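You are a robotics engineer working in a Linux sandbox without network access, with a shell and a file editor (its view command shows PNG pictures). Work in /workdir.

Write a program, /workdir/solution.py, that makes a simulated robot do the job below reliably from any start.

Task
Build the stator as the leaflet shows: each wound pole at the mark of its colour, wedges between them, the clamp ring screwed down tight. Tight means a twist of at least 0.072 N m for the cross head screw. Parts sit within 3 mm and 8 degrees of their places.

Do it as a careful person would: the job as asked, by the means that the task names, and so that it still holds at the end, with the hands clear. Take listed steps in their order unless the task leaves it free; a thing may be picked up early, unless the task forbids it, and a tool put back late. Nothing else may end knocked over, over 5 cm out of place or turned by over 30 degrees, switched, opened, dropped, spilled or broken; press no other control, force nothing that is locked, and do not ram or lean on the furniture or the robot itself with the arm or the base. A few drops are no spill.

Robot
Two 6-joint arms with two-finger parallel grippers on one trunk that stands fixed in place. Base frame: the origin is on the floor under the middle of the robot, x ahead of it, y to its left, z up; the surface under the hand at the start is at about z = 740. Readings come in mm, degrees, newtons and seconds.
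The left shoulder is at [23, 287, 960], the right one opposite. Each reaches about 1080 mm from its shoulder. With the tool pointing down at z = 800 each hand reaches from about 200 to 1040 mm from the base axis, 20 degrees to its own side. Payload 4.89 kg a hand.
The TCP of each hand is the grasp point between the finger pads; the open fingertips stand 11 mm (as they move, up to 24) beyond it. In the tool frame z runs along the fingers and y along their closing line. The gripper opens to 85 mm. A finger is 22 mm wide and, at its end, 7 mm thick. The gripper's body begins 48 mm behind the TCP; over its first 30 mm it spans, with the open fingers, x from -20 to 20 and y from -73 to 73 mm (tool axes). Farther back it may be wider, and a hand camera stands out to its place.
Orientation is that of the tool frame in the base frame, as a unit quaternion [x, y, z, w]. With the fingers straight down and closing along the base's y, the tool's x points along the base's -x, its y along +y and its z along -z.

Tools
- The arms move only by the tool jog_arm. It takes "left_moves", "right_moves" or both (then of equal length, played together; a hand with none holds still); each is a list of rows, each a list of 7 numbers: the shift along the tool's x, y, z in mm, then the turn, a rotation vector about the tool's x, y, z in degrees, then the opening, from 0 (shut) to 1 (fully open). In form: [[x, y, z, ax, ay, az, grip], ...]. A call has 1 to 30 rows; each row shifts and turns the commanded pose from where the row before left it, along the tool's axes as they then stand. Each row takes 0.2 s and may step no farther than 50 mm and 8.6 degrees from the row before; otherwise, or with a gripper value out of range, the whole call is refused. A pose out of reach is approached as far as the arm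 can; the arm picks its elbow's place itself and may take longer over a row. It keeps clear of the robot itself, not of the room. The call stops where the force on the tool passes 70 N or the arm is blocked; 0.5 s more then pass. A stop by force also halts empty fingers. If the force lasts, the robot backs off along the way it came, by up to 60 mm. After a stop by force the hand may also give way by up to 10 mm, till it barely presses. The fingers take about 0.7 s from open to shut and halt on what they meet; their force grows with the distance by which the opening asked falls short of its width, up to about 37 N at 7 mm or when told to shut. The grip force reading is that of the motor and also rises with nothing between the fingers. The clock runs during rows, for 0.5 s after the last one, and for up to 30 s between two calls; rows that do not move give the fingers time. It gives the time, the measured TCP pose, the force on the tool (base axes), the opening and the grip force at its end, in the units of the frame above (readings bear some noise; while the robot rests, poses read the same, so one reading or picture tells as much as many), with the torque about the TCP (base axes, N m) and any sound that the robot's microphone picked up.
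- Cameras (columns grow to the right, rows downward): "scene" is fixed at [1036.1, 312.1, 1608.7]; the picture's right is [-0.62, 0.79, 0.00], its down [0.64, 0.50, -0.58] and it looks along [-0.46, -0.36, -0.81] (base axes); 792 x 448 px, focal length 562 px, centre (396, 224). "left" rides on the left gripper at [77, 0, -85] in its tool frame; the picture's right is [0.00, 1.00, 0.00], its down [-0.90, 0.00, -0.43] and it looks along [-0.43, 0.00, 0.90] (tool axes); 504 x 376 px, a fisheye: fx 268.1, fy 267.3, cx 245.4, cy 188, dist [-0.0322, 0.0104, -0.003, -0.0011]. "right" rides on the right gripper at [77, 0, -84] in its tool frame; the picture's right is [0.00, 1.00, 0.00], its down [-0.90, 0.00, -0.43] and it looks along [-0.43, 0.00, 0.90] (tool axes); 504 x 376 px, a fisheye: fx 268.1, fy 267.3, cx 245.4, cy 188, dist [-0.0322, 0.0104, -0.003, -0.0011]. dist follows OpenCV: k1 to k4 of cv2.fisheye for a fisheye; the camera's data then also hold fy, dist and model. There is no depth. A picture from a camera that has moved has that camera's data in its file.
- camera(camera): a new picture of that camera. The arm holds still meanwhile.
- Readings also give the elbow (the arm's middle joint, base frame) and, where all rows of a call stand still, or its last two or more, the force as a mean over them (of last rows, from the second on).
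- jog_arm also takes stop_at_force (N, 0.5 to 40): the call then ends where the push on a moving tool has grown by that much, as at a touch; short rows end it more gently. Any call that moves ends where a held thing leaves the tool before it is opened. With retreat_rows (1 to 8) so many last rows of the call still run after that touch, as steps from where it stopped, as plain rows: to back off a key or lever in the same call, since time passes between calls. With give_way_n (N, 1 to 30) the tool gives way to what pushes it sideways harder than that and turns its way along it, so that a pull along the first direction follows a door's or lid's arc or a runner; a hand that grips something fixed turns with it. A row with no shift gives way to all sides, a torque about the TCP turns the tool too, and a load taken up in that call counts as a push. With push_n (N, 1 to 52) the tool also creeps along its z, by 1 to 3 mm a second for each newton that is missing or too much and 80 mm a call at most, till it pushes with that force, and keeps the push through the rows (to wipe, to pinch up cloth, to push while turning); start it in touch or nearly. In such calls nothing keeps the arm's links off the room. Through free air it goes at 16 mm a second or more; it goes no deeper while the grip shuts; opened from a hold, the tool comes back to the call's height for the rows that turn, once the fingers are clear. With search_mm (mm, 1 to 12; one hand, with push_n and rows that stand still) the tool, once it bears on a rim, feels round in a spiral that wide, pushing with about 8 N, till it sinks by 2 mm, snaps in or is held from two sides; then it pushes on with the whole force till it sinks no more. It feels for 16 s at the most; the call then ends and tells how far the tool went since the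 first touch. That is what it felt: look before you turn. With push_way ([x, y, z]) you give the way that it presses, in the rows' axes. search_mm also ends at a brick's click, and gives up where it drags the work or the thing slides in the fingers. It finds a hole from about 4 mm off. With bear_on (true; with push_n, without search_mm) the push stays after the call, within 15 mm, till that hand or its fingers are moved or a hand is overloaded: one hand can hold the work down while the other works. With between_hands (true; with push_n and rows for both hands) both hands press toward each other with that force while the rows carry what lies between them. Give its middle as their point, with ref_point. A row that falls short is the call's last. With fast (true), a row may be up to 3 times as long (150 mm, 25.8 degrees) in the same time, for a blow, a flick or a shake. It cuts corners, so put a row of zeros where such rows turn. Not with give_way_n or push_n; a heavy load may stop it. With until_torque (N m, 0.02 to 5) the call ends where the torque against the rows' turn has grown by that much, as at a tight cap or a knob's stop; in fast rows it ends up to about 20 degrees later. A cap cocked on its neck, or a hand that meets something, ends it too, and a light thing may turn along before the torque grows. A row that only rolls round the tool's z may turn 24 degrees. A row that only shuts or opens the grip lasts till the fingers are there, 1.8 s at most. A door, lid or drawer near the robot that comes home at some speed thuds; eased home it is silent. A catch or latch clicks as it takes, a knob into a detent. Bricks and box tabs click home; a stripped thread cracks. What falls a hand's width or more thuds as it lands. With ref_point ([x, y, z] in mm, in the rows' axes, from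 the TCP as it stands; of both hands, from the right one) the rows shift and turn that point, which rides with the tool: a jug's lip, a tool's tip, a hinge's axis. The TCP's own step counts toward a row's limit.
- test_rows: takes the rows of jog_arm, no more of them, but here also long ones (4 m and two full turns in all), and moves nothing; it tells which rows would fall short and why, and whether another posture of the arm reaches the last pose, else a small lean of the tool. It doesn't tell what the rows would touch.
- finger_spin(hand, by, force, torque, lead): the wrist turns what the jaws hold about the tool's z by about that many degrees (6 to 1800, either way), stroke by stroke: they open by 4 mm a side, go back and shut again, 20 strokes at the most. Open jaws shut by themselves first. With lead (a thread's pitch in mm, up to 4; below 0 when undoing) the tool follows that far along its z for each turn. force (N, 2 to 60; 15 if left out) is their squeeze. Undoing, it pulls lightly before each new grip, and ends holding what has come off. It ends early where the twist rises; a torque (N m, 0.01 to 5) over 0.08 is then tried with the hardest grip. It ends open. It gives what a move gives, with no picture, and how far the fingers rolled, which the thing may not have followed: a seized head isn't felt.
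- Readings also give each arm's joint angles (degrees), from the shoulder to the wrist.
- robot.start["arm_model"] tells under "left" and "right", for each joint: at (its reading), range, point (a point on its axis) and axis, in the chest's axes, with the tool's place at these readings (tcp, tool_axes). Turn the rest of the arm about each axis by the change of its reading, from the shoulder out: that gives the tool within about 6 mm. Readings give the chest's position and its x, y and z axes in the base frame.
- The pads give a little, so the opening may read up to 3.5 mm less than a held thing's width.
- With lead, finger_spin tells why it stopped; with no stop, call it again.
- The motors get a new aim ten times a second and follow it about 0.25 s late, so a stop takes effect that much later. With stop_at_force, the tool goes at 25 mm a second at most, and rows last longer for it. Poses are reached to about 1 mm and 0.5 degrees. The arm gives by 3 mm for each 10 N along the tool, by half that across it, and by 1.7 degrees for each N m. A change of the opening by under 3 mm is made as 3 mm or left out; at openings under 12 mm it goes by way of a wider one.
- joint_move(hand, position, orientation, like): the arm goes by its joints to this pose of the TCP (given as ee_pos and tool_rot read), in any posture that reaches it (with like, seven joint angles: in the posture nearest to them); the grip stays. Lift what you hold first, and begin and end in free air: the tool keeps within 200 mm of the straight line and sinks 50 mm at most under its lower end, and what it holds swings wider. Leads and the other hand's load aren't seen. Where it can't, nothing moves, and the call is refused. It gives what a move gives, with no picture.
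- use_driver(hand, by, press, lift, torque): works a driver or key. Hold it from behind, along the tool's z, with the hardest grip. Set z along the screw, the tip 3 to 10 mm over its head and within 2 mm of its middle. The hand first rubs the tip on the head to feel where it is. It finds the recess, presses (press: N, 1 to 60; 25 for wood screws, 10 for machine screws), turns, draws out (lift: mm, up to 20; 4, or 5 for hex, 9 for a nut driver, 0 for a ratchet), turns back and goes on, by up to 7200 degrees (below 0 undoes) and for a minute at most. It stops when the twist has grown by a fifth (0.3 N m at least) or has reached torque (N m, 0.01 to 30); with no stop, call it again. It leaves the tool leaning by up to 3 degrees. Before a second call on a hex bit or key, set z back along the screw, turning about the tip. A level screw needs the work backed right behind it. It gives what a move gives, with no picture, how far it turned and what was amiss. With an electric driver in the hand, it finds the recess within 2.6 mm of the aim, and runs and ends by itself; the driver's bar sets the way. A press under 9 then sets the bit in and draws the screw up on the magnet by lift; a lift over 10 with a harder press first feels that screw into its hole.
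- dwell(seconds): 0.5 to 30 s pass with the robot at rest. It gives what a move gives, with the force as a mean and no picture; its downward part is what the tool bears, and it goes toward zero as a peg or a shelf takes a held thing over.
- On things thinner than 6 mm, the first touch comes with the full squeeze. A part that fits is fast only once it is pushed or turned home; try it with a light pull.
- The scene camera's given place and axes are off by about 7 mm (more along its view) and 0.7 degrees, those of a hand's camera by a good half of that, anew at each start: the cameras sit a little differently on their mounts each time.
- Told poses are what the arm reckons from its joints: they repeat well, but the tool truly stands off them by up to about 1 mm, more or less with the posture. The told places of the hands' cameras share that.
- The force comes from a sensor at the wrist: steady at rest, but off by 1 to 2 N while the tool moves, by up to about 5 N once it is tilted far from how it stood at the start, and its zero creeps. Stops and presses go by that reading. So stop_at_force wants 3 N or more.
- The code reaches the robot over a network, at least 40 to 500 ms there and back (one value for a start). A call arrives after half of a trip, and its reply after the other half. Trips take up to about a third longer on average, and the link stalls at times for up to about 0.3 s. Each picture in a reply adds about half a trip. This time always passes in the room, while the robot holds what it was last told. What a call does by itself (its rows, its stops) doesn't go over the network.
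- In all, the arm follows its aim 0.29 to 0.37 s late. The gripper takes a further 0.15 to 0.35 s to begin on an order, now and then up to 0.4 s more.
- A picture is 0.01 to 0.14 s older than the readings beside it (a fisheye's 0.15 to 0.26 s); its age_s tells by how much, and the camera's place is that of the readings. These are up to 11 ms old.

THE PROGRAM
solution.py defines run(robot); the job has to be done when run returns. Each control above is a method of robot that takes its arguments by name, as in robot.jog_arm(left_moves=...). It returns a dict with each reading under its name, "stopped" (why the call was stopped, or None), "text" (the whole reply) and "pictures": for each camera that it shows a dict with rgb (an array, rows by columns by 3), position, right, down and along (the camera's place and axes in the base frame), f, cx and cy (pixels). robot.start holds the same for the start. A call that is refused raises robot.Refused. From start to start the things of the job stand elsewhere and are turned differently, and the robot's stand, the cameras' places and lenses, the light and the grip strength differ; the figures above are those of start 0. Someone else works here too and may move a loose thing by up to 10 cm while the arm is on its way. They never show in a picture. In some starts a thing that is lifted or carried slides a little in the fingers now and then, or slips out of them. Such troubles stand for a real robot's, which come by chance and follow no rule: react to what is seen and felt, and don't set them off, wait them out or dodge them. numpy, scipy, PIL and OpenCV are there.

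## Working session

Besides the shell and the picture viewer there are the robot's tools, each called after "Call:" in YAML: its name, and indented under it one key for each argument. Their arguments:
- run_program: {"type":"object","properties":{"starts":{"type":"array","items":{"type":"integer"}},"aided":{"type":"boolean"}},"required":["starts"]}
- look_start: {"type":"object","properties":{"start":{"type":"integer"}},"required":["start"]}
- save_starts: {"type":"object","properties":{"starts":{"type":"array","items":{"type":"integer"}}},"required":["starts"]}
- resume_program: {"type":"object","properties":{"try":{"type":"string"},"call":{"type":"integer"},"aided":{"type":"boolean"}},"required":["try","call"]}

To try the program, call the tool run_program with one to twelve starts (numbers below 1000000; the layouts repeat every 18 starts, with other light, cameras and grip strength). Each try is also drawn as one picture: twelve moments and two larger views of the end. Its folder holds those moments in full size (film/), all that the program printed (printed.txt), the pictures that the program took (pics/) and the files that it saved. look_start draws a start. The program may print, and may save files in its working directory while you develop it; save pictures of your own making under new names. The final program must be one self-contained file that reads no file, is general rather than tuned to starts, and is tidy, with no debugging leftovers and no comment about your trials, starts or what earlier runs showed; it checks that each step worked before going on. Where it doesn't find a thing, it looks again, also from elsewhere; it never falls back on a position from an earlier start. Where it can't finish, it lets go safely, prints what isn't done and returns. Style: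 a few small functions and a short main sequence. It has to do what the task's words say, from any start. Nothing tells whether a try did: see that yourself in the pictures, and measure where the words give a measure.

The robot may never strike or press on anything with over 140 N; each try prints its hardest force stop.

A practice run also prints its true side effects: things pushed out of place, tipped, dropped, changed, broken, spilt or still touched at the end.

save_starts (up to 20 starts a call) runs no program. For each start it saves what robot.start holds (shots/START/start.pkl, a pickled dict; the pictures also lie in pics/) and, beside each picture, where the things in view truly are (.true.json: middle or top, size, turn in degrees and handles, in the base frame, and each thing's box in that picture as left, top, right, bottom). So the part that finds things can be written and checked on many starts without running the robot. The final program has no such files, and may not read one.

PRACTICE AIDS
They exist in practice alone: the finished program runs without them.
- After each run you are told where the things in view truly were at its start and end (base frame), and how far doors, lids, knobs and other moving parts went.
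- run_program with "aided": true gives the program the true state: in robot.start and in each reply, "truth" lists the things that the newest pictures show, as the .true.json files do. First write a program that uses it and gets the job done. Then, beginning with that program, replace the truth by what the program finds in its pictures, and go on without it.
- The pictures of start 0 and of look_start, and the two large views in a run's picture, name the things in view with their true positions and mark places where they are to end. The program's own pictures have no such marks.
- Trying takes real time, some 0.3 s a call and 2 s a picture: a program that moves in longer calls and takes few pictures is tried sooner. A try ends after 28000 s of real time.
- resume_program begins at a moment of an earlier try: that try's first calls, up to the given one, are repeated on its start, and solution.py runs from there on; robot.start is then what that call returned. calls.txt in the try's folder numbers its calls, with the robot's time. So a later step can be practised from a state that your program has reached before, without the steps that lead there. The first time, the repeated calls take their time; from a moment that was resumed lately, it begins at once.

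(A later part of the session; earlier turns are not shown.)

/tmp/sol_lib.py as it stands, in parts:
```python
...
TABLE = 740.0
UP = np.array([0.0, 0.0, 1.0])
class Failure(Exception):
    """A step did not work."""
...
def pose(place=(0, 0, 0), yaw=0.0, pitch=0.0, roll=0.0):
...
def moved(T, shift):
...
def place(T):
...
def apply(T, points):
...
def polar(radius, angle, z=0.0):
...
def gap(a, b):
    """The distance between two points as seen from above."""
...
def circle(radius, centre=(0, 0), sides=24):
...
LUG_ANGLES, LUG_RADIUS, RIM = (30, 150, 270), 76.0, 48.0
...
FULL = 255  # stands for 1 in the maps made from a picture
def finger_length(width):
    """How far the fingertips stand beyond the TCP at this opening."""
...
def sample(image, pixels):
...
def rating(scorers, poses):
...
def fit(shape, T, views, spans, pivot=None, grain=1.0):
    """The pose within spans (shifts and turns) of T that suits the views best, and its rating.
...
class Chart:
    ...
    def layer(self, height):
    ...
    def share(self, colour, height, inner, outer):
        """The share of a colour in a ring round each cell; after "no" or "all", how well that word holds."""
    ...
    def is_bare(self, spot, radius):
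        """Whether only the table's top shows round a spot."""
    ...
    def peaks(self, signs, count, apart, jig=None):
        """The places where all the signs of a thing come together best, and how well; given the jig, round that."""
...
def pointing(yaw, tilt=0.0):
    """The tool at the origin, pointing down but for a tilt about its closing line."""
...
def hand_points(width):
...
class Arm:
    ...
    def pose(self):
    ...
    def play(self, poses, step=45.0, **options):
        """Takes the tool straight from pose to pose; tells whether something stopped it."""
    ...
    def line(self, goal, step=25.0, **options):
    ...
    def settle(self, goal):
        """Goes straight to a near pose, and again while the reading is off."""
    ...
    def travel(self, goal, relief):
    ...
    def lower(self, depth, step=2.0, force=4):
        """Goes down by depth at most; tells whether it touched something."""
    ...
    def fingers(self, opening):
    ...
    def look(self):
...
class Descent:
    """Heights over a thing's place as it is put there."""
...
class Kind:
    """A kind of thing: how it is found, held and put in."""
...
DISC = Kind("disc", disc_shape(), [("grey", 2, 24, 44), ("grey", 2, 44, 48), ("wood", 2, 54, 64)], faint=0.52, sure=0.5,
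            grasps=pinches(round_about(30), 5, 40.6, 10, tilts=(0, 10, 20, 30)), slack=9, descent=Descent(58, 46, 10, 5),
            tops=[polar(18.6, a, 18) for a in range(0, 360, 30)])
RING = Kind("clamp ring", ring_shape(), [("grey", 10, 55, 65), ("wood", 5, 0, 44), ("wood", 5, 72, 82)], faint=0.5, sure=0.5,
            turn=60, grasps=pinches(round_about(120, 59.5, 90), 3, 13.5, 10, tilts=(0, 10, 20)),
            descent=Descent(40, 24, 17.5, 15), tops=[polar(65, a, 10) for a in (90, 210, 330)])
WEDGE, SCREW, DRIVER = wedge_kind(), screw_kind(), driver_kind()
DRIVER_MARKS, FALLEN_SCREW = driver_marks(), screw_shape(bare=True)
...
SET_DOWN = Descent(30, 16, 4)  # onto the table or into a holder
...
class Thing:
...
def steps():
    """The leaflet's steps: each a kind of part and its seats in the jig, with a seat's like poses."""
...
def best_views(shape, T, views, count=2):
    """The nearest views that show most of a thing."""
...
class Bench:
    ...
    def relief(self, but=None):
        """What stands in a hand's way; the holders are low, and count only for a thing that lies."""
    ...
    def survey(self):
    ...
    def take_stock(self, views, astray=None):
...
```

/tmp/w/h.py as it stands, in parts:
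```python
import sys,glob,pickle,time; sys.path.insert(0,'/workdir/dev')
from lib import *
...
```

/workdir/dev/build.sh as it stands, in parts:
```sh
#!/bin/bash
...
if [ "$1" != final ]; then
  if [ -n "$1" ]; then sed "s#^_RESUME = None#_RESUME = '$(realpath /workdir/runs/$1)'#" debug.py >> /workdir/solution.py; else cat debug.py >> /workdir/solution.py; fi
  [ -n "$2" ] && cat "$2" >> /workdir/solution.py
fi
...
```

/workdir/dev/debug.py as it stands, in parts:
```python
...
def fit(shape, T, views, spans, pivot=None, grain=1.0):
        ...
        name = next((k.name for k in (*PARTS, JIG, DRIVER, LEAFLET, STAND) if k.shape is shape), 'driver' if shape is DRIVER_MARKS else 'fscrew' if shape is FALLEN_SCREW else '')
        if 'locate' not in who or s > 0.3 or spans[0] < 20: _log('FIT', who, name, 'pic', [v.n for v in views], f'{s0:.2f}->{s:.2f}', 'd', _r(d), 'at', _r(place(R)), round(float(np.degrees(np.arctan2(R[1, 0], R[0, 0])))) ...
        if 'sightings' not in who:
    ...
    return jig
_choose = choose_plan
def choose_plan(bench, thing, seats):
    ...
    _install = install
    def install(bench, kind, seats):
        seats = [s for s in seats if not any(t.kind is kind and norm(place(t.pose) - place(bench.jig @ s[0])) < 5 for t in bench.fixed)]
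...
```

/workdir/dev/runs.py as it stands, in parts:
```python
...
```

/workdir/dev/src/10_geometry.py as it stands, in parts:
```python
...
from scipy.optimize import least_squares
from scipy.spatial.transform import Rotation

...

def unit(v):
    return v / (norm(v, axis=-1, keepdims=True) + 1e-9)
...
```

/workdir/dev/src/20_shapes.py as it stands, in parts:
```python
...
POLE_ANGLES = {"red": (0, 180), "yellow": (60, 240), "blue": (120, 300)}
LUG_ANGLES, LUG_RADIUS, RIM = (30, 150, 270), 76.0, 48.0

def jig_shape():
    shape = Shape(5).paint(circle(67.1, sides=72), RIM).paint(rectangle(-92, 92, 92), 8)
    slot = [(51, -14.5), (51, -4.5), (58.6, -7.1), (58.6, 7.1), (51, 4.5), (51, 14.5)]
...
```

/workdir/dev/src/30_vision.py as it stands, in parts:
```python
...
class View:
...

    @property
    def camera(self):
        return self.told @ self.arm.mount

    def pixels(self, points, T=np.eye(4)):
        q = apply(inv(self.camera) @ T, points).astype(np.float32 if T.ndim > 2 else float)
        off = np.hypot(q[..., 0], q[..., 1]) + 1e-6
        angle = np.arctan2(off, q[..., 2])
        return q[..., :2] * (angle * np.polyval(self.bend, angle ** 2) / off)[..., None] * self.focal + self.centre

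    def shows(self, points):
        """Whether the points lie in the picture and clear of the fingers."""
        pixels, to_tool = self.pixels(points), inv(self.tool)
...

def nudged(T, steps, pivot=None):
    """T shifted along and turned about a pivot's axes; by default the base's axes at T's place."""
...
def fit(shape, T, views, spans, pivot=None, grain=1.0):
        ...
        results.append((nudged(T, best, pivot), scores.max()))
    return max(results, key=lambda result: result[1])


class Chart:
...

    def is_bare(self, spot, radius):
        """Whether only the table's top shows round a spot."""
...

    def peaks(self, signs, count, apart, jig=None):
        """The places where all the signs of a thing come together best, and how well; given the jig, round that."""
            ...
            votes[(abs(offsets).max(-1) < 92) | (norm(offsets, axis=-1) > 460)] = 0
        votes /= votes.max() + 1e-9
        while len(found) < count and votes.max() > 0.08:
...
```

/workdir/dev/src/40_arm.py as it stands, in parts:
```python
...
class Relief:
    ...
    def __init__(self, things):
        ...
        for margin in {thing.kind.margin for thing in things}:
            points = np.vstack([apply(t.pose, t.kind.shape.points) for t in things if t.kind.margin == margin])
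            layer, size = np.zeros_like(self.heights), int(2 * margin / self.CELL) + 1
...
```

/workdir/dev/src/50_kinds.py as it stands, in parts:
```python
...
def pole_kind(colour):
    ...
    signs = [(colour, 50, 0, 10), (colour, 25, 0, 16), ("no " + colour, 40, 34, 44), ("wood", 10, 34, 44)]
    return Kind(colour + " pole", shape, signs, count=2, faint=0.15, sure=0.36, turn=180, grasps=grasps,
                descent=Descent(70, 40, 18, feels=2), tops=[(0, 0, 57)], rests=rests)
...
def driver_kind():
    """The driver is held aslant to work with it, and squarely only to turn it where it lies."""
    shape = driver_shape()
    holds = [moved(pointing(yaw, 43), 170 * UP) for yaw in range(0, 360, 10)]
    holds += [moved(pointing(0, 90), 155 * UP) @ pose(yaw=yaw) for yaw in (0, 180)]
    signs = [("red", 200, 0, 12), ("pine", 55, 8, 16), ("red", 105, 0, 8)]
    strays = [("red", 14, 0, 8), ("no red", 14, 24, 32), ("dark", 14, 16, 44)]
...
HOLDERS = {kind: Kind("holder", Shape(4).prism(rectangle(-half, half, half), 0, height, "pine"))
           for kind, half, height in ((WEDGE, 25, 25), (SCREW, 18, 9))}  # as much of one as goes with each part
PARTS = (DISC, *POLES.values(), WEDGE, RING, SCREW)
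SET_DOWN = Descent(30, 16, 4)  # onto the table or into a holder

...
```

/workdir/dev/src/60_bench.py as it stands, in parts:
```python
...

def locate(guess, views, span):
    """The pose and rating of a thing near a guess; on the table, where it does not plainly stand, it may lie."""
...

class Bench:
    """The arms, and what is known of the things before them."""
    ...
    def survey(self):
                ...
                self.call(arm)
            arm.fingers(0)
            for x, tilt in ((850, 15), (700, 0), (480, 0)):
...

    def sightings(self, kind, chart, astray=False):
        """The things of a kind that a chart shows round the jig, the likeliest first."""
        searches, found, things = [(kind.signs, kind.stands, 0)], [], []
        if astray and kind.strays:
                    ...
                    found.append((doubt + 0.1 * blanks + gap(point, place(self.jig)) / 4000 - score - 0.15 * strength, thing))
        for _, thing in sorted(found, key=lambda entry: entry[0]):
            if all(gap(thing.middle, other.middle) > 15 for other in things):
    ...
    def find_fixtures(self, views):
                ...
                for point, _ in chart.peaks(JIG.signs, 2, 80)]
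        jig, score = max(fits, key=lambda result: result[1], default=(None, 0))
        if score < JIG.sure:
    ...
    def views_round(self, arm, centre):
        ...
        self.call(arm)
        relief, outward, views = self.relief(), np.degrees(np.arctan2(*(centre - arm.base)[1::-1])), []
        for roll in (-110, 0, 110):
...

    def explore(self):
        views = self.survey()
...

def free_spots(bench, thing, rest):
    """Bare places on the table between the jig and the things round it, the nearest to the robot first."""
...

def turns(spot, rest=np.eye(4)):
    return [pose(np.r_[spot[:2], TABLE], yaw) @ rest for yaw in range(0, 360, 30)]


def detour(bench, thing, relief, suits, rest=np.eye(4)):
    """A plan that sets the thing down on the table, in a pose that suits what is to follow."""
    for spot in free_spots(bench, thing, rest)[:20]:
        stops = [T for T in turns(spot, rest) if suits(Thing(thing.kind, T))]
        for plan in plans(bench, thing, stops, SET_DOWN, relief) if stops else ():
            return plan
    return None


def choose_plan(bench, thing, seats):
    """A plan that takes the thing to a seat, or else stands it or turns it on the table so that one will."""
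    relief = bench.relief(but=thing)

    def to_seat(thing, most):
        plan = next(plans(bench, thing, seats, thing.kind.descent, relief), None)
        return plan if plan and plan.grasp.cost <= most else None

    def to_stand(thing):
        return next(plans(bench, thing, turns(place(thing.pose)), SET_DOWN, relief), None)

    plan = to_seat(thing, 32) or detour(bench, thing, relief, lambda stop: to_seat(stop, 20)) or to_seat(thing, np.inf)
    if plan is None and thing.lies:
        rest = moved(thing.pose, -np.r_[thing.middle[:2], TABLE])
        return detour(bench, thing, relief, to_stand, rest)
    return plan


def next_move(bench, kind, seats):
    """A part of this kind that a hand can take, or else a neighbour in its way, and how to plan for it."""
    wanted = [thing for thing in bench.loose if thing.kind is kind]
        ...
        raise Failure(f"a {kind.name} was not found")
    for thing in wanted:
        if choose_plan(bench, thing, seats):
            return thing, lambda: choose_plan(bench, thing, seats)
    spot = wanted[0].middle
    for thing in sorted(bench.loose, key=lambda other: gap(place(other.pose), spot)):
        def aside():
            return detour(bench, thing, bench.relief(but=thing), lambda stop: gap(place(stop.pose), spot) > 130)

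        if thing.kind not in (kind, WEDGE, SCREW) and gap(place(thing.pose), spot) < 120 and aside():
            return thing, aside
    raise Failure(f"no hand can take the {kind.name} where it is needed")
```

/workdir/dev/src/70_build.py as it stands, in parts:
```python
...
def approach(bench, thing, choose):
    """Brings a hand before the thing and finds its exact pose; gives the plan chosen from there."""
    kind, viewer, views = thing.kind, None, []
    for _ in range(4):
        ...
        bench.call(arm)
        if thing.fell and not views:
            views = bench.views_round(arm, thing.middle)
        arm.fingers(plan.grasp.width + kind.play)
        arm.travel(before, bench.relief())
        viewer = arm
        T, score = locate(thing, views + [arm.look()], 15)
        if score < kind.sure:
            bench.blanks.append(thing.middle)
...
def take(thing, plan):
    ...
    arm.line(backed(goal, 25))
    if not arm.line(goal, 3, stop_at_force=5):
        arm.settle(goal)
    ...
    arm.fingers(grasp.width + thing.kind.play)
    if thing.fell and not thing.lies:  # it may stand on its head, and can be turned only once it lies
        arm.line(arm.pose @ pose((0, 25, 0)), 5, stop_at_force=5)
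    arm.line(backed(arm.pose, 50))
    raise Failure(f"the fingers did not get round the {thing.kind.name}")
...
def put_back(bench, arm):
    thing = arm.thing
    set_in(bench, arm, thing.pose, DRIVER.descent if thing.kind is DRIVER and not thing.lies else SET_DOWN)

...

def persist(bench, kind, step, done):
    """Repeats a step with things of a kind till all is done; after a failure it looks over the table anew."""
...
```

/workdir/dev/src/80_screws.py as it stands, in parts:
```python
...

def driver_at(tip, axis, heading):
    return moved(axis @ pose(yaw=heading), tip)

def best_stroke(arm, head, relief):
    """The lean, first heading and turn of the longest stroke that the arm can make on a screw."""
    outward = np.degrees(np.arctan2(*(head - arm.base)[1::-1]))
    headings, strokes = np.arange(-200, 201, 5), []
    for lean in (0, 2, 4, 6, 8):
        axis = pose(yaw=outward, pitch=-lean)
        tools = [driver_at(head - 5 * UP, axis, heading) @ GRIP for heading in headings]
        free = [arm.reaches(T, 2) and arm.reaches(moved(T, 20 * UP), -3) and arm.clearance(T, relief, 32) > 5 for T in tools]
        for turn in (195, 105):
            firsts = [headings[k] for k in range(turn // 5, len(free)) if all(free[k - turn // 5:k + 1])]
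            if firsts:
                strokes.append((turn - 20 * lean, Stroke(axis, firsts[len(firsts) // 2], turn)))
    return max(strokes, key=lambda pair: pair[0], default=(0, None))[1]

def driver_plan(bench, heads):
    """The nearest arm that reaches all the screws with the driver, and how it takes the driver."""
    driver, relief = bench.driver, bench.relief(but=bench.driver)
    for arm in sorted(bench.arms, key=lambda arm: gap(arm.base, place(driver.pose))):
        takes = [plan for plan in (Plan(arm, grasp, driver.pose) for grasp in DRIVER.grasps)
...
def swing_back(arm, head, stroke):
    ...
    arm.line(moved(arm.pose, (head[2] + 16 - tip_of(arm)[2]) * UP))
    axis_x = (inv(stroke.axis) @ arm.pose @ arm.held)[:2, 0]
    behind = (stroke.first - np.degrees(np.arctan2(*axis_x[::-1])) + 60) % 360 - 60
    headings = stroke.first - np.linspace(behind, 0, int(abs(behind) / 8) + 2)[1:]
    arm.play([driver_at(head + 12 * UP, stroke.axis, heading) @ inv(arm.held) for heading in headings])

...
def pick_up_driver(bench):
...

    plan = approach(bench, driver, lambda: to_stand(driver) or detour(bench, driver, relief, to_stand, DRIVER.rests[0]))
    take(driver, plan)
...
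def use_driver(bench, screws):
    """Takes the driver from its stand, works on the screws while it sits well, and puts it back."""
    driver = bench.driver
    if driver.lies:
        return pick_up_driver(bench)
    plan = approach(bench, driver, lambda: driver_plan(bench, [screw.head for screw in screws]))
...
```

```bash
cd /workdir/dev; rm -rf /tmp/src_before_examine; cp -r src /tmp/src_before_examine; cat > /tmp/w/ed1.py <<'E'
import sys; sys.path.insert(0,'/workdir/dev')
from sub import *
# chart
between('30','    def is_bare(self, spot, radius):','    def peaks','''    def is_bare(self, points, room):
        """Whether only the table's top shows within some room round the points."""
        near = KDTree(points[:, :2]).query(self.grid, distance_upper_bound=room)[0] < room
        return near.any() and self.layer(0)["wood"][near].mean() > 0.88

''')
between('30','    def peaks(self','        votes /= votes.max()','''    def peaks(self, signs, count, apart, within=True):
        """The places where all the signs of a thing come together best, and how well."""
        votes, found = np.prod([self.share(*sign) for sign in signs], 0) * within, []
''')
sub('10','from scipy.spatial.transform','from scipy.spatial import KDTree\nfrom scipy.spatial.transform')
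# kinds
sub('50','''    return Kind(colour + " pole", shape, signs, count=2,''','''    strays = [(colour, 20, 0, 14), ("no " + colour, 20, 34, 44)]
    return Kind(colour + " pole", shape, signs, strays, count=2,''')
sub('50','''    holds += [moved(pointing(0, 90), 155 * UP) @ pose(yaw=yaw) for yaw in (0, 180)]
''','''    holds += [moved(pointing(yaw, tilt), 150 * UP) @ pose(yaw=half_turn)
              for tilt, yaw, half_turn in product((90, 70, 110, 130), (0, 20, -20), (0, 180))]
''')
sub('50','is held aslant to work with it, and squarely only to turn it where it lies','is held aslant from behind to work with it; the other holds move it where it lies')
sub('50','((WEDGE, 25, 25), (SCREW, 18, 9))','((WEDGE, 25, 15), (SCREW, 18, 8))')
sub('50','''SET_DOWN = Descent(30, 16, 4)  # onto the table or into a holder''','''SET_DOWN, PUT_BACK = Descent(30, 16, 20), Descent(30, 16, 4)  # onto the table, and into a holder''')
sub('50','''    @property
    def middle(self):
        return self.kind.shape.middle(self.pose)
''','''    @property
    def middle(self):
        return self.kind.shape.middle(self.pose)

    @property
    def points(self):
        return apply(self.pose, self.kind.shape.points)

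    @property
    def looks(self):
        return FALLEN_SCREW if self.kind is SCREW and self.fell else self.kind.shape
''')
sub('40','np.vstack([apply(t.pose, t.kind.shape.points) for t in things if t.kind.margin == margin])','np.vstack([thing.points for thing in things if thing.kind.margin == margin])')
between('60','def locate(','class Bench','''def fits_lying(thing, views, lift=0):
    """For each way that a thing may lie, its best pose near its place, so much over the table, and the rating."""
    span, spot = min(20, thing.looks.edges[:, 2].max() * 0.6), np.r_[thing.middle[:2], TABLE + lift]
    return [fit(thing.looks, moved(rest, spot), views, (span, span, 0, 0, 0, 180)) for rest in thing.kind.rests]


def locate(guess, views):
    """The pose and rating of a thing near a guess; on the table, where it does not plainly stand, it may lie."""
    fits = [fit(guess.looks, guess.pose, views, (10, 10, 0, 0, 0, guess.kind.turn))]
    if guess.fell or fits[0][1] < 0.42 and not guess.kind.stands:
        fits += [(T, score - 0.08) for T, score in fits_lying(guess, views)]
    return best_of(fits)


def locate_fallen(guess, views):
    """The pose and rating of a thing that may have fallen: it may lie on something low, or lean on it."""
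    kind, fallen = guess.kind, Thing(guess.kind, pose(np.r_[guess.middle[:2], TABLE]))
    shape, level = fallen.looks, []
    for lift in (0, 14):
        level += fits_lying(fallen, views, lift)
        level.append(fit(shape, moved(fallen.pose, (lift or kind.stands) * UP), views, (15, 15, 0, 0, 0, kind.turn)))
    starts = [T for T, _ in sorted(level, key=lambda result: -result[1])[:4]]
    starts += [T @ pose(2 * shape.middle(np.eye(4)), roll=180) for T in starts if kind.rests]
    leaning = [fit(shape, T, views, (4, 4, 8, 24, 24, 5), pose(shape.middle(T), heading(T[:3, 2]))) for T in starts]
    return best_of(level + [(T, score - 0.02) for T, score in leaning])


''')
sub('10','''def unit(v):''','''def heading(v):
    return np.degrees(np.arctan2(v[1], v[0]))


def unit(v):''')
sub('30','''def nudged(''','''def best_of(results):
    """Of pairs of something and its rating, the best."""
    return max(results, key=lambda result: result[1], default=(None, 0))


def nudged(''')
sub('30','return max(results, key=lambda result: result[1])\n','return best_of(results)\n')
sub('60','max(fits, key=lambda result: result[1], default=(None, 0))','best_of(fits)')
sub('60','np.degrees(np.arctan2(*(centre - arm.base)[1::-1]))','heading(centre - arm.base)')
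sub('80','np.degrees(np.arctan2(*(head - arm.base)[1::-1]))','heading(head - arm.base)')
between('60','        searches, found, things =','        for _, thing in sorted(found','''        offsets = abs((chart.grid - self.jig[:2, 3]) @ self.jig[:2, :2])
        radii, found, things = norm(offsets, axis=-1), [], []
        searches = [(kind.signs, kind.stands, offsets.max(-1) > 92, 0)]
        if astray and kind.strays:
            searches.append((kind.strays, 0, radii > BORE, 0.1))
        for signs, height, within, doubt in searches:
            for point, strength in chart.peaks(signs, kind.count + 3, 16 if kind is SCREW else 26, within & (radii < 460)):
                thing = Thing(kind, pose(point + height * UP))
                thing.pose, score = locate(thing, best_views(kind.shape, thing.pose, chart.views))
                if score > kind.faint and gap(thing.middle, place(self.jig)) > BORE:
                    rank = score + 0.15 * strength - doubt - 0.1 * self.tries(thing) - gap(point, place(self.jig)) / 4000
                    found.append((rank, thing))
''')
sub('60','for _, thing in sorted(found, key=lambda entry: entry[0]):','for _, thing in sorted(found, key=lambda entry: -entry[0]):')
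sub('20','LUG_ANGLES, LUG_RADIUS, RIM = (30, 150, 270), 76.0, 48.0','LUG_ANGLES, LUG_RADIUS, BORE, RIM = (30, 150, 270), 76.0, 67.1, 48.0')
sub('20','circle(67.1, sides=72)','circle(BORE, sides=72)')
sub('60','''    def sightings(self''','''    def tries(self, thing):
        """How often a hand has been at the thing's place before."""
        return sum(gap(thing.middle, blank) < 15 for blank in self.blanks)

    def sightings(self''')
sub('60','''    def explore(self):''','''    def make_sure(self, thing):
        """Looks from all round at a thing that has fallen, or that a hand has missed before."""
        if thing.fell or self.tries(thing):
            arm = min(self.arms, key=lambda arm: gap(arm.base, thing.middle))
            arm.fingers(0)
            views = self.views_round(arm, thing.middle)
            T, score = locate_fallen(thing, views) if views else (None, 0)
            if score < thing.kind.sure or gap(thing.kind.shape.middle(T), place(self.jig)) < BORE:
                self.blanks.append(thing.middle)
                raise Failure(f"the {thing.kind.name} is not where it seemed")
            thing.pose = T

    def explore(self):''')
between('60','def free_spots','def choose_plan','''def turns(spot, rest=np.eye(4)):
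    return [pose(np.r_[spot[:2], TABLE], yaw) @ rest for yaw in range(0, 360, 30)]


def free_stops(bench, thing, rest):
    """For each bare place round the jig, the nearest to the robot first, the poses that the thing has room for."""
    others = KDTree(np.vstack([t.points[:, :2] for t in bench.fixed + bench.loose + bench.holders if t is not thing]))
    spots = [apply(bench.jig, polar(radius, a)) for radius in range(140, 300, 30) for a in range(0, 360, 15)]
    for spot in sorted(spots, key=lambda spot: min(gap(spot, arm.base) for arm in bench.arms)):
        stops = [Thing(thing.kind, T) for T in turns(spot, rest)]
        stops = [stop for stop in stops if others.query(stop.points[::5, :2])[0].min() > 28]
        stops = [stop for stop in stops if bench.chart.is_bare(stop.points[::5], 22)]
        if stops:
            yield stops


def detour(bench, thing, relief, suits, rest=np.eye(4)):
    """A plan that sets the thing down on the table, in a pose that suits what is to follow."""
    for stops in islice(free_stops(bench, thing, rest), 20):
        goals = [stop.pose for stop in stops if suits(stop)]
        for plan in plans(bench, thing, goals, SET_DOWN, relief) if goals else ():
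            return plan
    return None


def lay_anew(bench, thing, relief, suits):
    """A plan that lays a fallen thing on the bare table so that it suits, or else just nearer to the robot."""
    rests = sorted(thing.kind.rests, key=lambda rest: -rest[2, :3] @ thing.pose[2, :3])[:3]
    ways = (detour(bench, thing, relief, test, rest) for test in (suits, bool) for rest in rests)
    return next(filter(None, ways), None)


''')
between('60','    if plan is None and thing.lies:','def next_move','''    return plan or (lay_anew(bench, thing, relief, to_stand) if thing.lies else None)


''')
between('60','    for thing in wanted:','    raise Failure(f"no hand can take the {kind.name} where it is needed")','''    for thing in wanted:
        bench.make_sure(thing)
        if choose_plan(bench, thing, seats):
            return thing, lambda: choose_plan(bench, thing, seats)
    spot = wanted[0].middle
    bench.blanks.append(spot)
    for thing in sorted(bench.loose, key=lambda other: gap(place(other.pose), spot)):
        def aside():
            return detour(bench, thing, bench.relief(but=thing), lambda stop: gap(place(stop.pose), spot) > 130)

        if thing.kind not in (kind, WEDGE, SCREW) and gap(place(thing.pose), spot) < 120 and aside():
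            bench.make_sure(thing)
            return thing, aside
''')
sub('70','kind, viewer, views = thing.kind, None, []','kind, viewer = thing.kind, None')
sub('70','''        if thing.fell and not views:
            views = bench.views_round(arm, thing.middle)
''','')
sub('70','''        T, score = locate(thing, views + [arm.look()], 15)
''','''        spans = (3, 3, 0, 0, 0, 3) if thing.lies else (15, 15, 0, 0, 0, kind.turn)
        T, score = fit(thing.looks, thing.pose, [arm.look()], spans)
''')
between('70','    if not arm.line(goal, 3, stop_at_force=5):','        arm.fingers(0)','''    touched = arm.line(goal, 3, stop_at_force=5)
    if not touched:
        arm.settle(goal)
        if apply(goal, hand_points(round(grasp.width)))[:, 2].min() < TABLE + 2.5:
            arm.lower(4, 1)
    if not touched or thing.lies and norm(place(arm.pose) - place(goal)) < 5:
''')
sub('70','''    if thing.fell and not thing.lies:  # it may stand on its head, and can be turned only once it lies
        arm.line(arm.pose @ pose((0, 25, 0)), 5, stop_at_force=5)
''','')
sub('70','DRIVER.descent if thing.kind is DRIVER and not thing.lies else SET_DOWN)','SET_DOWN if thing.fell else DRIVER.descent if thing.kind is DRIVER else PUT_BACK)')
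between('70','def persist','def install','''def take_breath(bench, kind):
    """Empties the hands and looks over the table anew."""
    for arm in bench.arms:
        if arm.thing:
            put_back(bench, arm)
    bench.take_stock(bench.survey(), kind)


def persist(bench, kind, step, done):
    """Repeats a step with things of a kind till all is done, and looks again after each failure."""
    failed = False
    for _ in range(4 * kind.count + 20):
        try:
            if failed:
                take_breath(bench, kind)
            if done():
                return
            step()
            failed = False
        except Failure as failure:
            print(f"Looking again: {failure}.")
            failed = True
    raise Failure("too many tries failed")


''')
sub('80','''    driver, relief = bench.driver, bench.relief(but=bench.driver)
    seats = turns''','''    driver, relief = bench.driver, bench.relief(but=bench.driver)
    seats = turns''')
sub('80','detour(bench, driver, relief, to_stand, DRIVER.rests[0])','lay_anew(bench, driver, relief, to_stand)')
sub('80','''    driver = bench.driver
    if driver.lies:''','''    driver = bench.driver
    bench.make_sure(driver)
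    if driver.lies:''')
E
python3 /tmp/w/ed1.py; grep -n "arctan2" src/*; cat > /tmp/w/a2.py <<'E'
from h import *
run='043_start2006'; b=bench_of(run,336); V=getviews(run,b,[45,46,47])
seats=[b.jig@T for k,s in steps() if k is WEDGE for seat in s for T in seat]
seats=[T for T in seats if not any(t.kind is WEDGE and norm(place(t.pose)-place(T))<5 for t in b.fixed)]
ths=[t for t in b.loose if t.kind is WEDGE]
for th in ths:
    t0=time.time(); T,s=locate_fallen(th,V); th.pose=T
    print(round(s,2),boxmid(WEDGE.shape,T).round(1),headof(T),tiltof(T),round(time.time()-t0,1))
for th in ths:
    t0=time.time(); p=choose_plan(b,th,seats); print(p and (p.arm.name,p.grasp.cost,place(p.goal).round(),tiltof(p.goal)),round(time.time()-t0,1))
run='043_start3034'; b=bench_of(run); 
b.driver.pose=pose((813.4,-174.3,756.2),41.2,90); d=b.driver; relief=b.relief(but=d)
seats = turns(place(b.stand.pose), pose(DRIVER.stands * UP))
def to_stand(thing): return next(plans(b, thing, seats, DRIVER.descent, relief), None)
t0=time.time(); p=to_stand(d) or lay_anew(b,d,relief,to_stand); print(p and (p.arm.name,DRIVER.grasps.index(p.grasp) if 0 else '',place(p.goal).round(),headof(p.goal),bool(to_stand(Thing(DRIVER,p.goal)))),time.time()-t0)
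E
cd /tmp/w; OMP_NUM_THREADS=1 python3 a2.py
```

```text
src/10_geometry.py:68:    return np.degrees(np.arctan2(v[1], v[0]))
src/30_vision.py:82:        angle = np.arctan2(off, q[..., 2])
src/40_arm.py:78:        swing = np.arctan2(wrist[..., 1], wrist[..., 0]) - np.arcsin(self.side * 133.5 / out)
src/40_arm.py:81:        pitch = np.arctan2(-ahead[..., 2], -T[..., 2, 2])
src/40_arm.py:83:        angles = np.degrees([swing, pitch, np.arcsin(left[..., 2]), np.arctan2(-left[..., 0], left[..., 1])])
src/40_arm.py:105:        rise = np.arccos(min(1, (stretch ** 2 - 26800) / (784 * stretch))) - np.arctan2(knuckle[2] - self.base[2], radius)
src/70_build.py:54:    closing = np.degrees(np.arctan2(-arm.pose[0, 1], arm.pose[1, 1]))
src/80_screws.py:85:    behind = (stroke.first - np.degrees(np.arctan2(*axis_x[::-1])) + 60) % 360 - 60
0.75 [ 750.7 -396.3  754.9] -89.6 108.7 19.4
0.72 [ 752.3 -315.   759.4] -57.3 90.0 17.7
('right', 60, array([ 615., -209.,  747.]), 90.0) 2.4
('right', 105, array([ 615., -236.,  740.]), 0.0) 0.2
('right', '', array([ 358., -349.,  756.]), 60.0, True) 0.06883025169372559
```

```bash
cd /workdir/dev; cat > /tmp/w/ed2.py <<'E'
import sys; sys.path.insert(0,'/workdir/dev')
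from sub import *
between('30','    def is_bare(self','    def peaks','''    def bareness(self, room):
        """A function that tells the least share of bare table within some room round any of its points."""
        share = self.share("wood", 0, 0, room) * FULL
        return lambda points: sample(share, (np.atleast_2d(points)[None, :, :2] - self.grid[0, 0]) / self.CELL).min()

''')
between('60','def free_stops','def detour','''def free_stops(bench, thing, rest):
    """For each place round the jig, the roomiest and nearest first, the poses that the thing has room for."""
    others = KDTree(np.vstack([t.points[:, :2] for t in bench.fixed + bench.loose + bench.holders if t is not thing]))
    bare, roomy = bench.chart.bareness(20), bench.chart.bareness(60)
    spots = [apply(bench.jig, polar(radius, a)) for radius in range(140, 300, 30) for a in range(0, 360, 15)]
    for spot in sorted(spots, key=lambda spot: min(gap(spot, arm.base) for arm in bench.arms) - 800 * roomy(spot)):
        stops = [Thing(thing.kind, T) for T in turns(spot, rest)]
        stops = [stop for stop in stops if bare(stop.points) > 0.8 and others.query(stop.points[::5, :2])[0].min() > 28]
        if stops:
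            yield stops


''')
sub('80','''    axis_x = (inv(stroke.axis) @ arm.pose @ arm.held)[:2, 0]
    behind = (stroke.first - np.degrees(np.arctan2(*axis_x[::-1])) + 60) % 360 - 60
    headings = stroke.first - np.linspace(behind, 0, int(abs(behind) / 8) + 2)[1:]
    arm.play([driver_at(head + 12 * UP, stroke.axis, heading) @ inv(arm.held) for heading in headings])''','''    behind = (stroke.first - heading((inv(stroke.axis) @ arm.pose @ arm.held)[:, 0]) + 60) % 360 - 60
    yaws = stroke.first - np.linspace(behind, 0, int(abs(behind) / 8) + 2)[1:]
    arm.play([driver_at(head + 12 * UP, stroke.axis, yaw) @ inv(arm.held) for yaw in yaws])''')
sub('80','''def driver_at(tip, axis, heading):
    return moved(axis @ pose(yaw=heading), tip)''','''def driver_at(tip, axis, yaw):
    return moved(axis @ pose(yaw=yaw), tip)''')
sub('80','The lean, first heading and turn','The lean, first yaw and turn')
sub('80','headings, strokes = np','yaws, strokes = np')
sub('80','axis, heading) @ GRIP for heading in headings]','axis, yaw) @ GRIP for yaw in yaws]')
sub('80','[headings[k] for k','[yaws[k] for k')
sub('80','''                strokes.append((turn - 20 * lean, Stroke(axis, firsts[len(firsts) // 2], turn)))
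    return max(strokes, key=lambda pair: pair[0], default=(0, None))[1]''','''                strokes.append((Stroke(axis, firsts[len(firsts) // 2], turn), turn - 20 * lean))
    return best_of(strokes)[0]''')
sub('70','closing = np.degrees(np.arctan2(-arm.pose[0, 1], arm.pose[1, 1]))\n    pads = pose(apply(arm.pose, (0, 0, finger_length(arm.width) - 6)), closing)','pads = pose(apply(arm.pose, (0, 0, finger_length(arm.width) - 6)), heading(arm.pose[:, 1]) - 90)')
sub('debug.py',"if 'locate' not in who or s > 0.3 or spans[0] < 20:","if not ('locate' in who or 'lying' in who) or s > 0.3 and 'fallen' not in who:")
sub('debug.py',"_choose = choose_plan","""_lf = locate_fallen
def locate_fallen(guess, views):
    import time; t0 = time.process_time(); T, s = _lf(guess, views); sh = guess.kind.shape
    _log('FALLEN', guess.kind.name, 'pics', [v.n for v in views], 'guess', _r(guess.middle, 0), f'{s:.2f}', _r(sh.middle(T)), 'head', _r(heading(T[:3, 2]), 0), 'tilt', _r(np.degrees(np.arccos(np.clip(T[2, 2], -1, 1))), 0), _true_near(T, sh), f'{time.process_time() - t0:.0f}s')
    return T, s
_choose = choose_plan""")
E
python3 /tmp/w/ed2.py; grep -n "heading" src/80*; cd /tmp/w; OMP_NUM_THREADS=1 python3 a2.py
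cat > /tmp/w/exp4.py <<'E'
# drops lifts on purpose, between the place of picking and the jig's edge
_rng = np.random.default_rng(int(abs(hash(SEED)) % 1000))
_todo = dict(TODO)
def _drop(bench, arm):
    thing = arm.thing; kind = thing.kind; here = place(thing.pose)
    way = unit((place(bench.jig) - here) * (1, 1, 0)); far = max(gap(here, place(bench.jig)) - (150 if kind in (RING, DRIVER) else 125 if kind is DISC else 100), 0)
    d = far * _rng.uniform(0, 1) ** POWER; v = _rng.uniform(3, 20) if d > 10 else 1
    at = moved(arm.pose, way * max(d - 2.5 * v, 0) + _rng.uniform(15, 60) * UP + (45 * UP if kind is WEDGE else 0) * (d > 25))
    try: arm.travel(at, bench.relief(but=thing))
    except Failure as f:
        if arm.thing is None: raise
    arm.thing = None; arm.opening = arm.width + 20
    arm.line(moved(arm.pose, 3.9 * v * way), v)
    arm.play([arm.pose] * 5); arm.line(moved(arm.pose, 40 * UP)); arm.look()
    t = min([t for t in _D['truth'] if kind.name.split()[-1] in t['name'] and kind.name.split()[0] in t['name']], key=lambda t: gap(t['centre'], here + way * d), default=None)
    _log('EXP drop', kind.name, _r(here + way * d, 0), t and (t['centre'], t['yaw'], t['tilt']))
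    raise Failure('dropped on purpose')
_take = take; _B = []
def take(thing, plan):
    fresh = not thing.lies and not _B[0].tries(thing) > 1 and not getattr(thing, 'been', 0); thing.been = 1
    _take(thing, plan)
    if fresh and _todo.get(thing.kind.name, 0) and _D.get('since', 1):
        _todo[thing.kind.name] -= 1; _D['since'] = 0; _drop(_B[0], plan.arm)
_press2 = press_home
def press_home(arm, thing): _press2(arm, thing); _D['since'] = 1
_install2 = install
def install(bench, kind, seats):
    _B[:] = [bench]; _D['since'] = 1
    try: _install2(bench, kind, seats)
    except Failure as f: _log('EXP gave up', kind.name, f)
_persist = persist
def persist(bench, kind, step, done):
    n = [0, len(bench.fixed)]
    class Enough(Exception): pass
    def step2():
        n[:] = [n[0] + 1, n[1]] if n[1] == len(bench.fixed) else [0, len(bench.fixed)]
        if n[0] > 9: raise Enough()
        step()
    try: _persist(bench, kind, step2, done)
    except Enough: raise Failure('enough')
def tighten_screws(bench): pass
E
cat > /tmp/w/mk4.sh <<'E'
#!/bin/bash
# mk4.sh SEED TODO POWER
sed "s/SEED/$1/; s/TODO/$2/; s/POWER/$3/" /tmp/w/exp4.py > /tmp/w/exp4b.py
E
chmod +x /tmp/w/mk4.sh; /tmp/w/mk4.sh 1 "{'disc':1,'red pole':1,'yellow pole':1,'blue pole':1,'wedge':3,'clamp ring':1,'screw':2}" 1; /workdir/dev/build.sh "" /tmp/w/exp4b.py
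```

```text
24:    outward = heading(head - arm.base)
84:    behind = (stroke.first - heading((inv(stroke.axis) @ arm.pose @ arm.held)[:, 0]) + 60) % 360 - 60
0.75 [ 750.7 -396.3  754.9] -89.6 108.7 19.6
0.72 [ 752.3 -315.   759.4] -57.3 90.0 17.2
('right', 60, array([635., 128., 747.]), 90.0) 0.6
('right', 105, array([659., 114., 740.]), 0.0) 0.1
('right', '', array([763.,  85., 756.]), 180.0, True) 0.05455613136291504
ok
```

Call:
run_program:
  starts: [4032,4034,4037,4043]
  aided: true

```text
start 4032: the program ran to its end; ended at 3057 s after 1344 calls; force stops 0; side effects: none; picture: runs/044_start4032/film.png
truly, at the start (base frame, mm): insulating disc middle [830.0, -200.0, 749.0], turned -5.0 degrees; red wound pole middle [822.0, -53.0, 768.0], turned -7.0 degrees; yellow wound pole middle [873.0, -108.0, 768.0], turned -88.0 degrees; blue wound pole middle [929.0, -60.0, 768.0], turned -112.0 degrees; red wound pole middle [718.0, 76.0, 768.0], turned -68.0 degrees; yellow wound pole middle [823.0, 29.0, 768.0], turned -100.0 degrees; blue wound pole middle [889.0, 43.0, 768.0], turned -84.0 degrees; slot wedge middle [500.0, 6.0, 771.0], turned -90.0 degrees; slot wedge middle [450.0, 6.0, 771.0], turned -90.0 degrees; slot wedge middle [400.0, 6.0, 771.0], turned -90.0 degrees; slot wedge middle [500.0, -44.0, 771.0], turned -90.0 degrees; slot wedge middle [450.0, -44.0, 771.0], turned -90.0 degrees; slot wedge middle [400.0, -44.0, 771.0], turned -90.0 degrees; clamp ring middle [405.0, -217.0, 745.0], turned 96.0 degrees; cross head screw middle [506.0, 75.0, 753.0], turned -180.0 degrees; cross head screw middle [470.0, 75.0, 753.0], turned -180.0 degrees
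truly, at the end (base frame, mm): insulating disc middle [660.0, -114.0, 757.0], turned -7.0 degrees; red wound pole middle [702.0, -115.0, 778.0], turned 1.0 degrees; yellow wound pole middle [639.0, -151.0, 778.0], turned -120.0 degrees; blue wound pole middle [681.0, -152.0, 778.0], turned -60.0 degrees; red wound pole middle [618.0, -115.0, 778.0], turned 179.0 degrees; yellow wound pole middle [681.0, -79.0, 778.0], turned 60.0 degrees; blue wound pole middle [639.0, -79.0, 778.0], turned 120.0 degrees; slot wedge middle [537.0, 11.0, 745.0], turned -21.0 degrees; slot wedge middle [660.0, -159.0, 777.0], turned -90.0 degrees; slot wedge middle [698.0, -138.0, 777.0], turned -30.0 degrees; slot wedge middle [547.0, -19.0, 745.0], turned -34.0 degrees; slot wedge middle [621.0, -137.0, 777.0], turned -150.0 degrees; slot wedge middle [621.0, -93.0, 777.0], turned 150.0 degrees; clamp ring middle [652.0, -110.0, 793.0], turned 60.0 degrees; cross head screw middle [412.0, -261.0, 743.0], turned -151.0 degrees
Looking again: dropped on purpose.
Looking again: dropped on purpose.
Looking again: dropped on purpose.
Looking again: dropped on purpose.
Looking again: dropped on purpose.
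Looking again: dropped on purpose.
Looking again: dropped on purpose.
Looking again: the wedge is not where it was.
Looking again: no hand can take the wedge where it is needed.
Looking again: no hand can take the wedge where it is needed.
Looking again: the fingers did not get round the wedge.
Looking again: the wedge is not where it was.
Looking again: the wedge is not where it was.
Looking again: the wedge is not where it was.
Looking again: no hand can take the wedge where it is needed.
Looking again: the wedge is not where it was.
Looking again: no hand can take the wedge where it is needed.
Looking again: no hand can take the wedge where it is needed.
Looking again: dropped on purpose.
Looking again: dropped on purpose.
Looking again: dropped on purpose.
Looking again: the screw is not where it seemed.
Looking again: the screw is not where it seemed.
Looking again: the screw is not where it seemed.
Looking again: the screw is not where it seemed.
Looking again: the screw is not where it seemed.
Looking again: the screw is not where it seemed.
Looking again: the screw is not where it seemed.
Looking again: the screw is not where it seemed.
The stator is built and its screws are tight.

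start 4034: the program ran to its end; ended at 3557 s after 1612 calls; force stops 0; side effects: none; picture: runs/044_start4034/film.png
truly, at the start (base frame, mm): insulating disc middle [995.0, 73.0, 749.0], turned -117.0 degrees; red wound pole middle [735.0, -21.0, 768.0], turned -5.0 degrees; yellow wound pole middle [680.0, 73.0, 768.0], turned -144.0 degrees; blue wound pole middle [816.0, 243.0, 768.0], turned 13.0 degrees; red wound pole middle [838.0, 116.0, 768.0], turned -21.0 degrees; yellow wound pole middle [783.0, 95.0, 768.0], turned 3.0 degrees; blue wound pole middle [706.0, 145.0, 768.0], turned -1.0 degrees; slot wedge middle [744.0, -250.0, 771.0], turned 0.0 degrees; slot wedge middle [744.0, -300.0, 771.0], turned 0.0 degrees; slot wedge middle [744.0, -350.0, 771.0], turned 0.0 degrees; slot wedge middle [794.0, -250.0, 771.0], turned 0.0 degrees; slot wedge middle [794.0, -300.0, 771.0], turned 0.0 degrees; slot wedge middle [794.0, -350.0, 771.0], turned 0.0 degrees; clamp ring middle [950.0, -318.0, 745.0], turned -39.0 degrees; cross head screw middle [675.0, -244.0, 753.0], turned -90.0 degrees; cross head screw middle [675.0, -280.0, 753.0], turned -90.0 degrees
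truly, at the end (base frame, mm): insulating disc middle [865.0, -90.0, 757.0], turned -117.0 degrees; red wound pole middle [865.0, -133.0, 778.0], turned -90.0 degrees; yellow wound pole middle [902.0, -111.0, 778.0], turned -30.0 degrees; blue wound pole middle [902.0, -69.0, 778.0], turned 29.0 degrees; red wound pole middle [865.0, -48.0, 778.0], turned 90.0 degrees; yellow wound pole middle [828.0, -69.0, 778.0], turned 150.0 degrees; blue wound pole middle [828.0, -112.0, 778.0], turned -150.0 degrees; slot wedge middle [659.0, 112.0, 747.0], turned -62.0 degrees; slot wedge middle [737.0, -166.0, 747.0], turned -98.0 degrees; slot wedge middle [843.0, -51.0, 777.0], turned 119.0 degrees; slot wedge middle [887.0, -128.0, 777.0], turned -62.0 degrees; slot wedge middle [821.0, -90.0, 777.0], turned 180.0 degrees; slot wedge middle [843.0, -129.0, 777.0], turned -121.0 degrees; clamp ring middle [861.0, -82.0, 793.0], turned 30.0 degrees
Looking again: dropped on purpose.
Looking again: dropped on purpose.
Looking again: dropped on purpose.
Looking again: dropped on purpose.
Looking again: dropped on purpose.
Looking again: dropped on purpose.
Looking again: dropped on purpose.
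Looking again: the fingers did not get round the wedge.
Looking again: the wedge is not where it was.
Looking again: the wedge is not where it was.
Looking again: the wedge slipped out of the fingers.
Looking again: the wedge slipped out of the fingers.
Looking again: the wedge slipped out of the fingers.
Looking again: the wedge is not where it was.
Looking again: the wedge slipped out of the fingers.
Looking again: the wedge slipped out of the fingers.
Looking again: the wedge slipped out of the fingers.
Looking again: the wedge slipped out of the fingers.
Looking again: the wedge slipped out of the fingers.
Looking again: the wedge slipped out of the fingers.
Looking again: the wedge slipped out of the fingers.
Looking again: dropped on purpose.
Looking again: dropped on purpose.
Looking again: dropped on purpose.
Looking again: the fingers did not get round the screw.
Looking again: the screw is not where it was.
Looking again: the screw is not where it seemed.
Looking again: the screw is not where it seemed.
Looking again: the screw is not where it seemed.
Looking again: the screw is not where it seemed.
Looking again: the screw is not where it seemed.
Looking again: the screw is not where it seemed.
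Looking again: the screw is not where it seemed.
The stator is built and its screws are tight.

start 4037: the program ran to its end; ended at 3695 s after 1701 calls; force stops 0; side effects: none; picture: runs/044_start4037/film.png
truly, at the start (base frame, mm): insulating disc middle [881.0, -196.0, 749.0], turned -129.0 degrees; red wound pole middle [840.0, -71.0, 768.0], turned -74.0 degrees; yellow wound pole middle [918.0, -78.0, 768.0], turned -109.0 degrees; blue wound pole middle [1020.0, -71.0, 768.0], turned -93.0 degrees; red wound pole middle [790.0, 53.0, 768.0], turned -5.0 degrees; yellow wound pole middle [905.0, 65.0, 768.0], turned -83.0 degrees; blue wound pole middle [981.0, 22.0, 768.0], turned -100.0 degrees; slot wedge middle [550.0, 5.0, 771.0], turned -90.0 degrees; slot wedge middle [500.0, 5.0, 771.0], turned -90.0 degrees; slot wedge middle [450.0, 5.0, 771.0], turned -90.0 degrees; slot wedge middle [550.0, -45.0, 771.0], turned -90.0 degrees; slot wedge middle [500.0, -45.0, 771.0], turned -90.0 degrees; slot wedge middle [450.0, -45.0, 771.0], turned -90.0 degrees; clamp ring middle [501.0, -207.0, 745.0], turned -120.0 degrees; cross head screw middle [556.0, 75.0, 753.0], turned 180.0 degrees; cross head screw middle [520.0, 75.0, 753.0], turned 180.0 degrees
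truly, at the end (base frame, mm): insulating disc middle [710.0, -115.0, 757.0], turned -134.0 degrees; red wound pole middle [752.0, -115.0, 778.0], turned 1.0 degrees; yellow wound pole middle [731.0, -78.0, 778.0], turned 60.0 degrees; blue wound pole middle [731.0, -152.0, 778.0], turned -60.0 degrees; red wound pole middle [667.0, -115.0, 778.0], turned 180.0 degrees; yellow wound pole middle [689.0, -152.0, 778.0], turned -120.0 degrees; blue wound pole middle [689.0, -78.0, 778.0], turned 120.0 degrees; slot wedge middle [671.0, -136.0, 777.0], turned -150.0 degrees; slot wedge middle [545.0, 113.0, 752.0], turned -94.0 degrees; slot wedge middle [420.0, -119.0, 745.0], turned -62.0 degrees; slot wedge middle [748.0, -94.0, 777.0], turned 33.0 degrees; slot wedge middle [710.0, -159.0, 777.0], turned -91.0 degrees; slot wedge middle [748.0, -138.0, 777.0], turned -30.0 degrees; clamp ring middle [718.0, -111.0, 793.0], turned -60.0 degrees; cross head screw middle [584.0, -11.0, 743.0], turned -129.0 degrees
Looking again: the disc is not where it was.
Looking again: dropped on purpose.
Looking again: dropped on purpose.
Looking again: the red pole slipped out of the fingers.
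Looking again: dropped on purpose.
Looking again: dropped on purpose.
Looking again: dropped on purpose.
Looking again: dropped on purpose.
Looking again: dropped on purpose.
Looking again: the fingers did not get round the wedge.
Looking again: no hand can take the wedge where it is needed.
Looking again: no hand can take the wedge where it is needed.
Looking again: the wedge is not where it was.
Looking again: the fingers did not get round the wedge.
Looking again: the wedge is not where it was.
Looking again: the fingers did not get round the wedge.
Looking again: the fingers did not get round the wedge.
Looking again: the fingers did not get round the wedge.
Looking again: the fingers did not get round the wedge.
Looking again: no hand can take the wedge where it is needed.
Looking again: the fingers did not get round the wedge.
Looking again: the clamp ring slipped out of the fingers.
Looking again: dropped on purpose.
Looking again: the fingers did not get round the screw.
Looking again: the screw is not where it seemed.
Looking again: the fingers did not get round the screw.
Looking again: the fingers did not get round the screw.
Looking again: the screw is not where it seemed.
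Looking again: the screw is not where it seemed.
Looking again: the screw is not where it seemed.
Looking again: no hand can take the screw where it is needed.
Looking again: the screw is not where it seemed.
Looking again: the screw is not where it seemed.
Looking again: the screw is not where it seemed.
Looking again: the screw is not where it seemed.
Looking again: no hand can take the screw where it is needed.
Looking again: the screw is not where it seemed.
The stator is built and its screws are tight.

start 4043: the program ran to its end; ended at 4134 s after 1828 calls; force stops 0; side effects: none; picture: runs/044_start4043/film.png
truly, at the start (base frame, mm): insulating disc middle [986.0, 197.0, 749.0], turned 180.0 degrees; red wound pole middle [839.0, 154.0, 768.0], turned -122.0 degrees; yellow wound pole middle [855.0, 221.0, 768.0], turned 10.0 degrees; blue wound pole middle [841.0, 343.0, 768.0], turned 6.0 degrees; red wound pole middle [671.0, 86.0, 768.0], turned 49.0 degrees; yellow wound pole middle [782.0, 230.0, 768.0], turned 24.0 degrees; blue wound pole middle [711.0, 179.0, 768.0], turned -26.0 degrees; slot wedge middle [744.0, -150.0, 771.0], turned 0.0 degrees; slot wedge middle [744.0, -200.0, 771.0], turned 0.0 degrees; slot wedge middle [744.0, -250.0, 771.0], turned 0.0 degrees; slot wedge middle [794.0, -150.0, 771.0], turned 0.0 degrees; slot wedge middle [794.0, -200.0, 771.0], turned 0.0 degrees; slot wedge middle [794.0, -250.0, 771.0], turned 0.0 degrees; clamp ring middle [939.0, -198.0, 745.0], turned -30.0 degrees; cross head screw middle [675.0, -144.0, 753.0], turned -90.0 degrees; cross head screw middle [675.0, -180.0, 753.0], turned -90.0 degrees
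truly, at the end (base frame, mm): insulating disc middle [865.0, 10.0, 757.0], turned 180.0 degrees; red wound pole middle [865.0, 52.0, 778.0], turned 90.0 degrees; yellow wound pole middle [902.0, -12.0, 778.0], turned -30.0 degrees; blue wound pole middle [902.0, 31.0, 778.0], turned 30.0 degrees; red wound pole middle [865.0, -32.0, 778.0], turned -90.0 degrees; yellow wound pole middle [829.0, 31.0, 778.0], turned 151.0 degrees; blue wound pole middle [828.0, -12.0, 778.0], turned -150.0 degrees; slot wedge middle [843.0, -29.0, 777.0], turned -123.0 degrees; slot wedge middle [843.0, 48.0, 777.0], turned 120.0 degrees; slot wedge middle [663.0, 214.0, 745.0], turned 30.0 degrees; slot wedge middle [887.0, 48.0, 777.0], turned 60.0 degrees; slot wedge middle [886.0, -29.0, 777.0], turned -60.0 degrees; slot wedge middle [820.0, 10.0, 777.0], turned -180.0 degrees; clamp ring middle [860.0, 18.0, 793.0], turned 30.0 degrees
Looking again: dropped on purpose.
Looking again: the disc is not where it was.
Looking again: dropped on purpose.
Looking again: dropped on purpose.
Looking again: dropped on purpose.
Looking again: the blue pole is not where it seemed.
Looking again: the fingers did not get round the blue pole.
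Looking again: the fingers did not get round the blue pole.
Looking again: the blue pole is not where it seemed.
Looking again: dropped on purpose.
Looking again: the fingers did not get round the wedge.
Looking again: dropped on purpose.
Looking again: the fingers did not get round the wedge.
Looking again: dropped on purpose.
Looking again: the wedge is not where it was.
Looking again: the fingers did not get round the wedge.
Looking again: the fingers did not get round the wedge.
Looking again: the wedge is not where it seemed.
Looking again: dropped on purpose.
Looking again: dropped on purpose.
Looking again: dropped on purpose.
Looking again: the fingers did not get round the screw.
Looking again: the fingers did not get round the screw.
Looking again: the screw is not where it seemed.
Looking again: the screw is not where it seemed.
Looking again: the screw is not where it seemed.
Looking again: the screw is not where it seemed.
Looking again: the screw is not where it seemed.
Looking again: the screw is not where it seemed.
Looking again: the fingers did not get round the screw.
Looking again: no hand can take the screw where it is needed.
Looking again: the screw is not where it seemed.
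The stator is built and its screws are tight.
```

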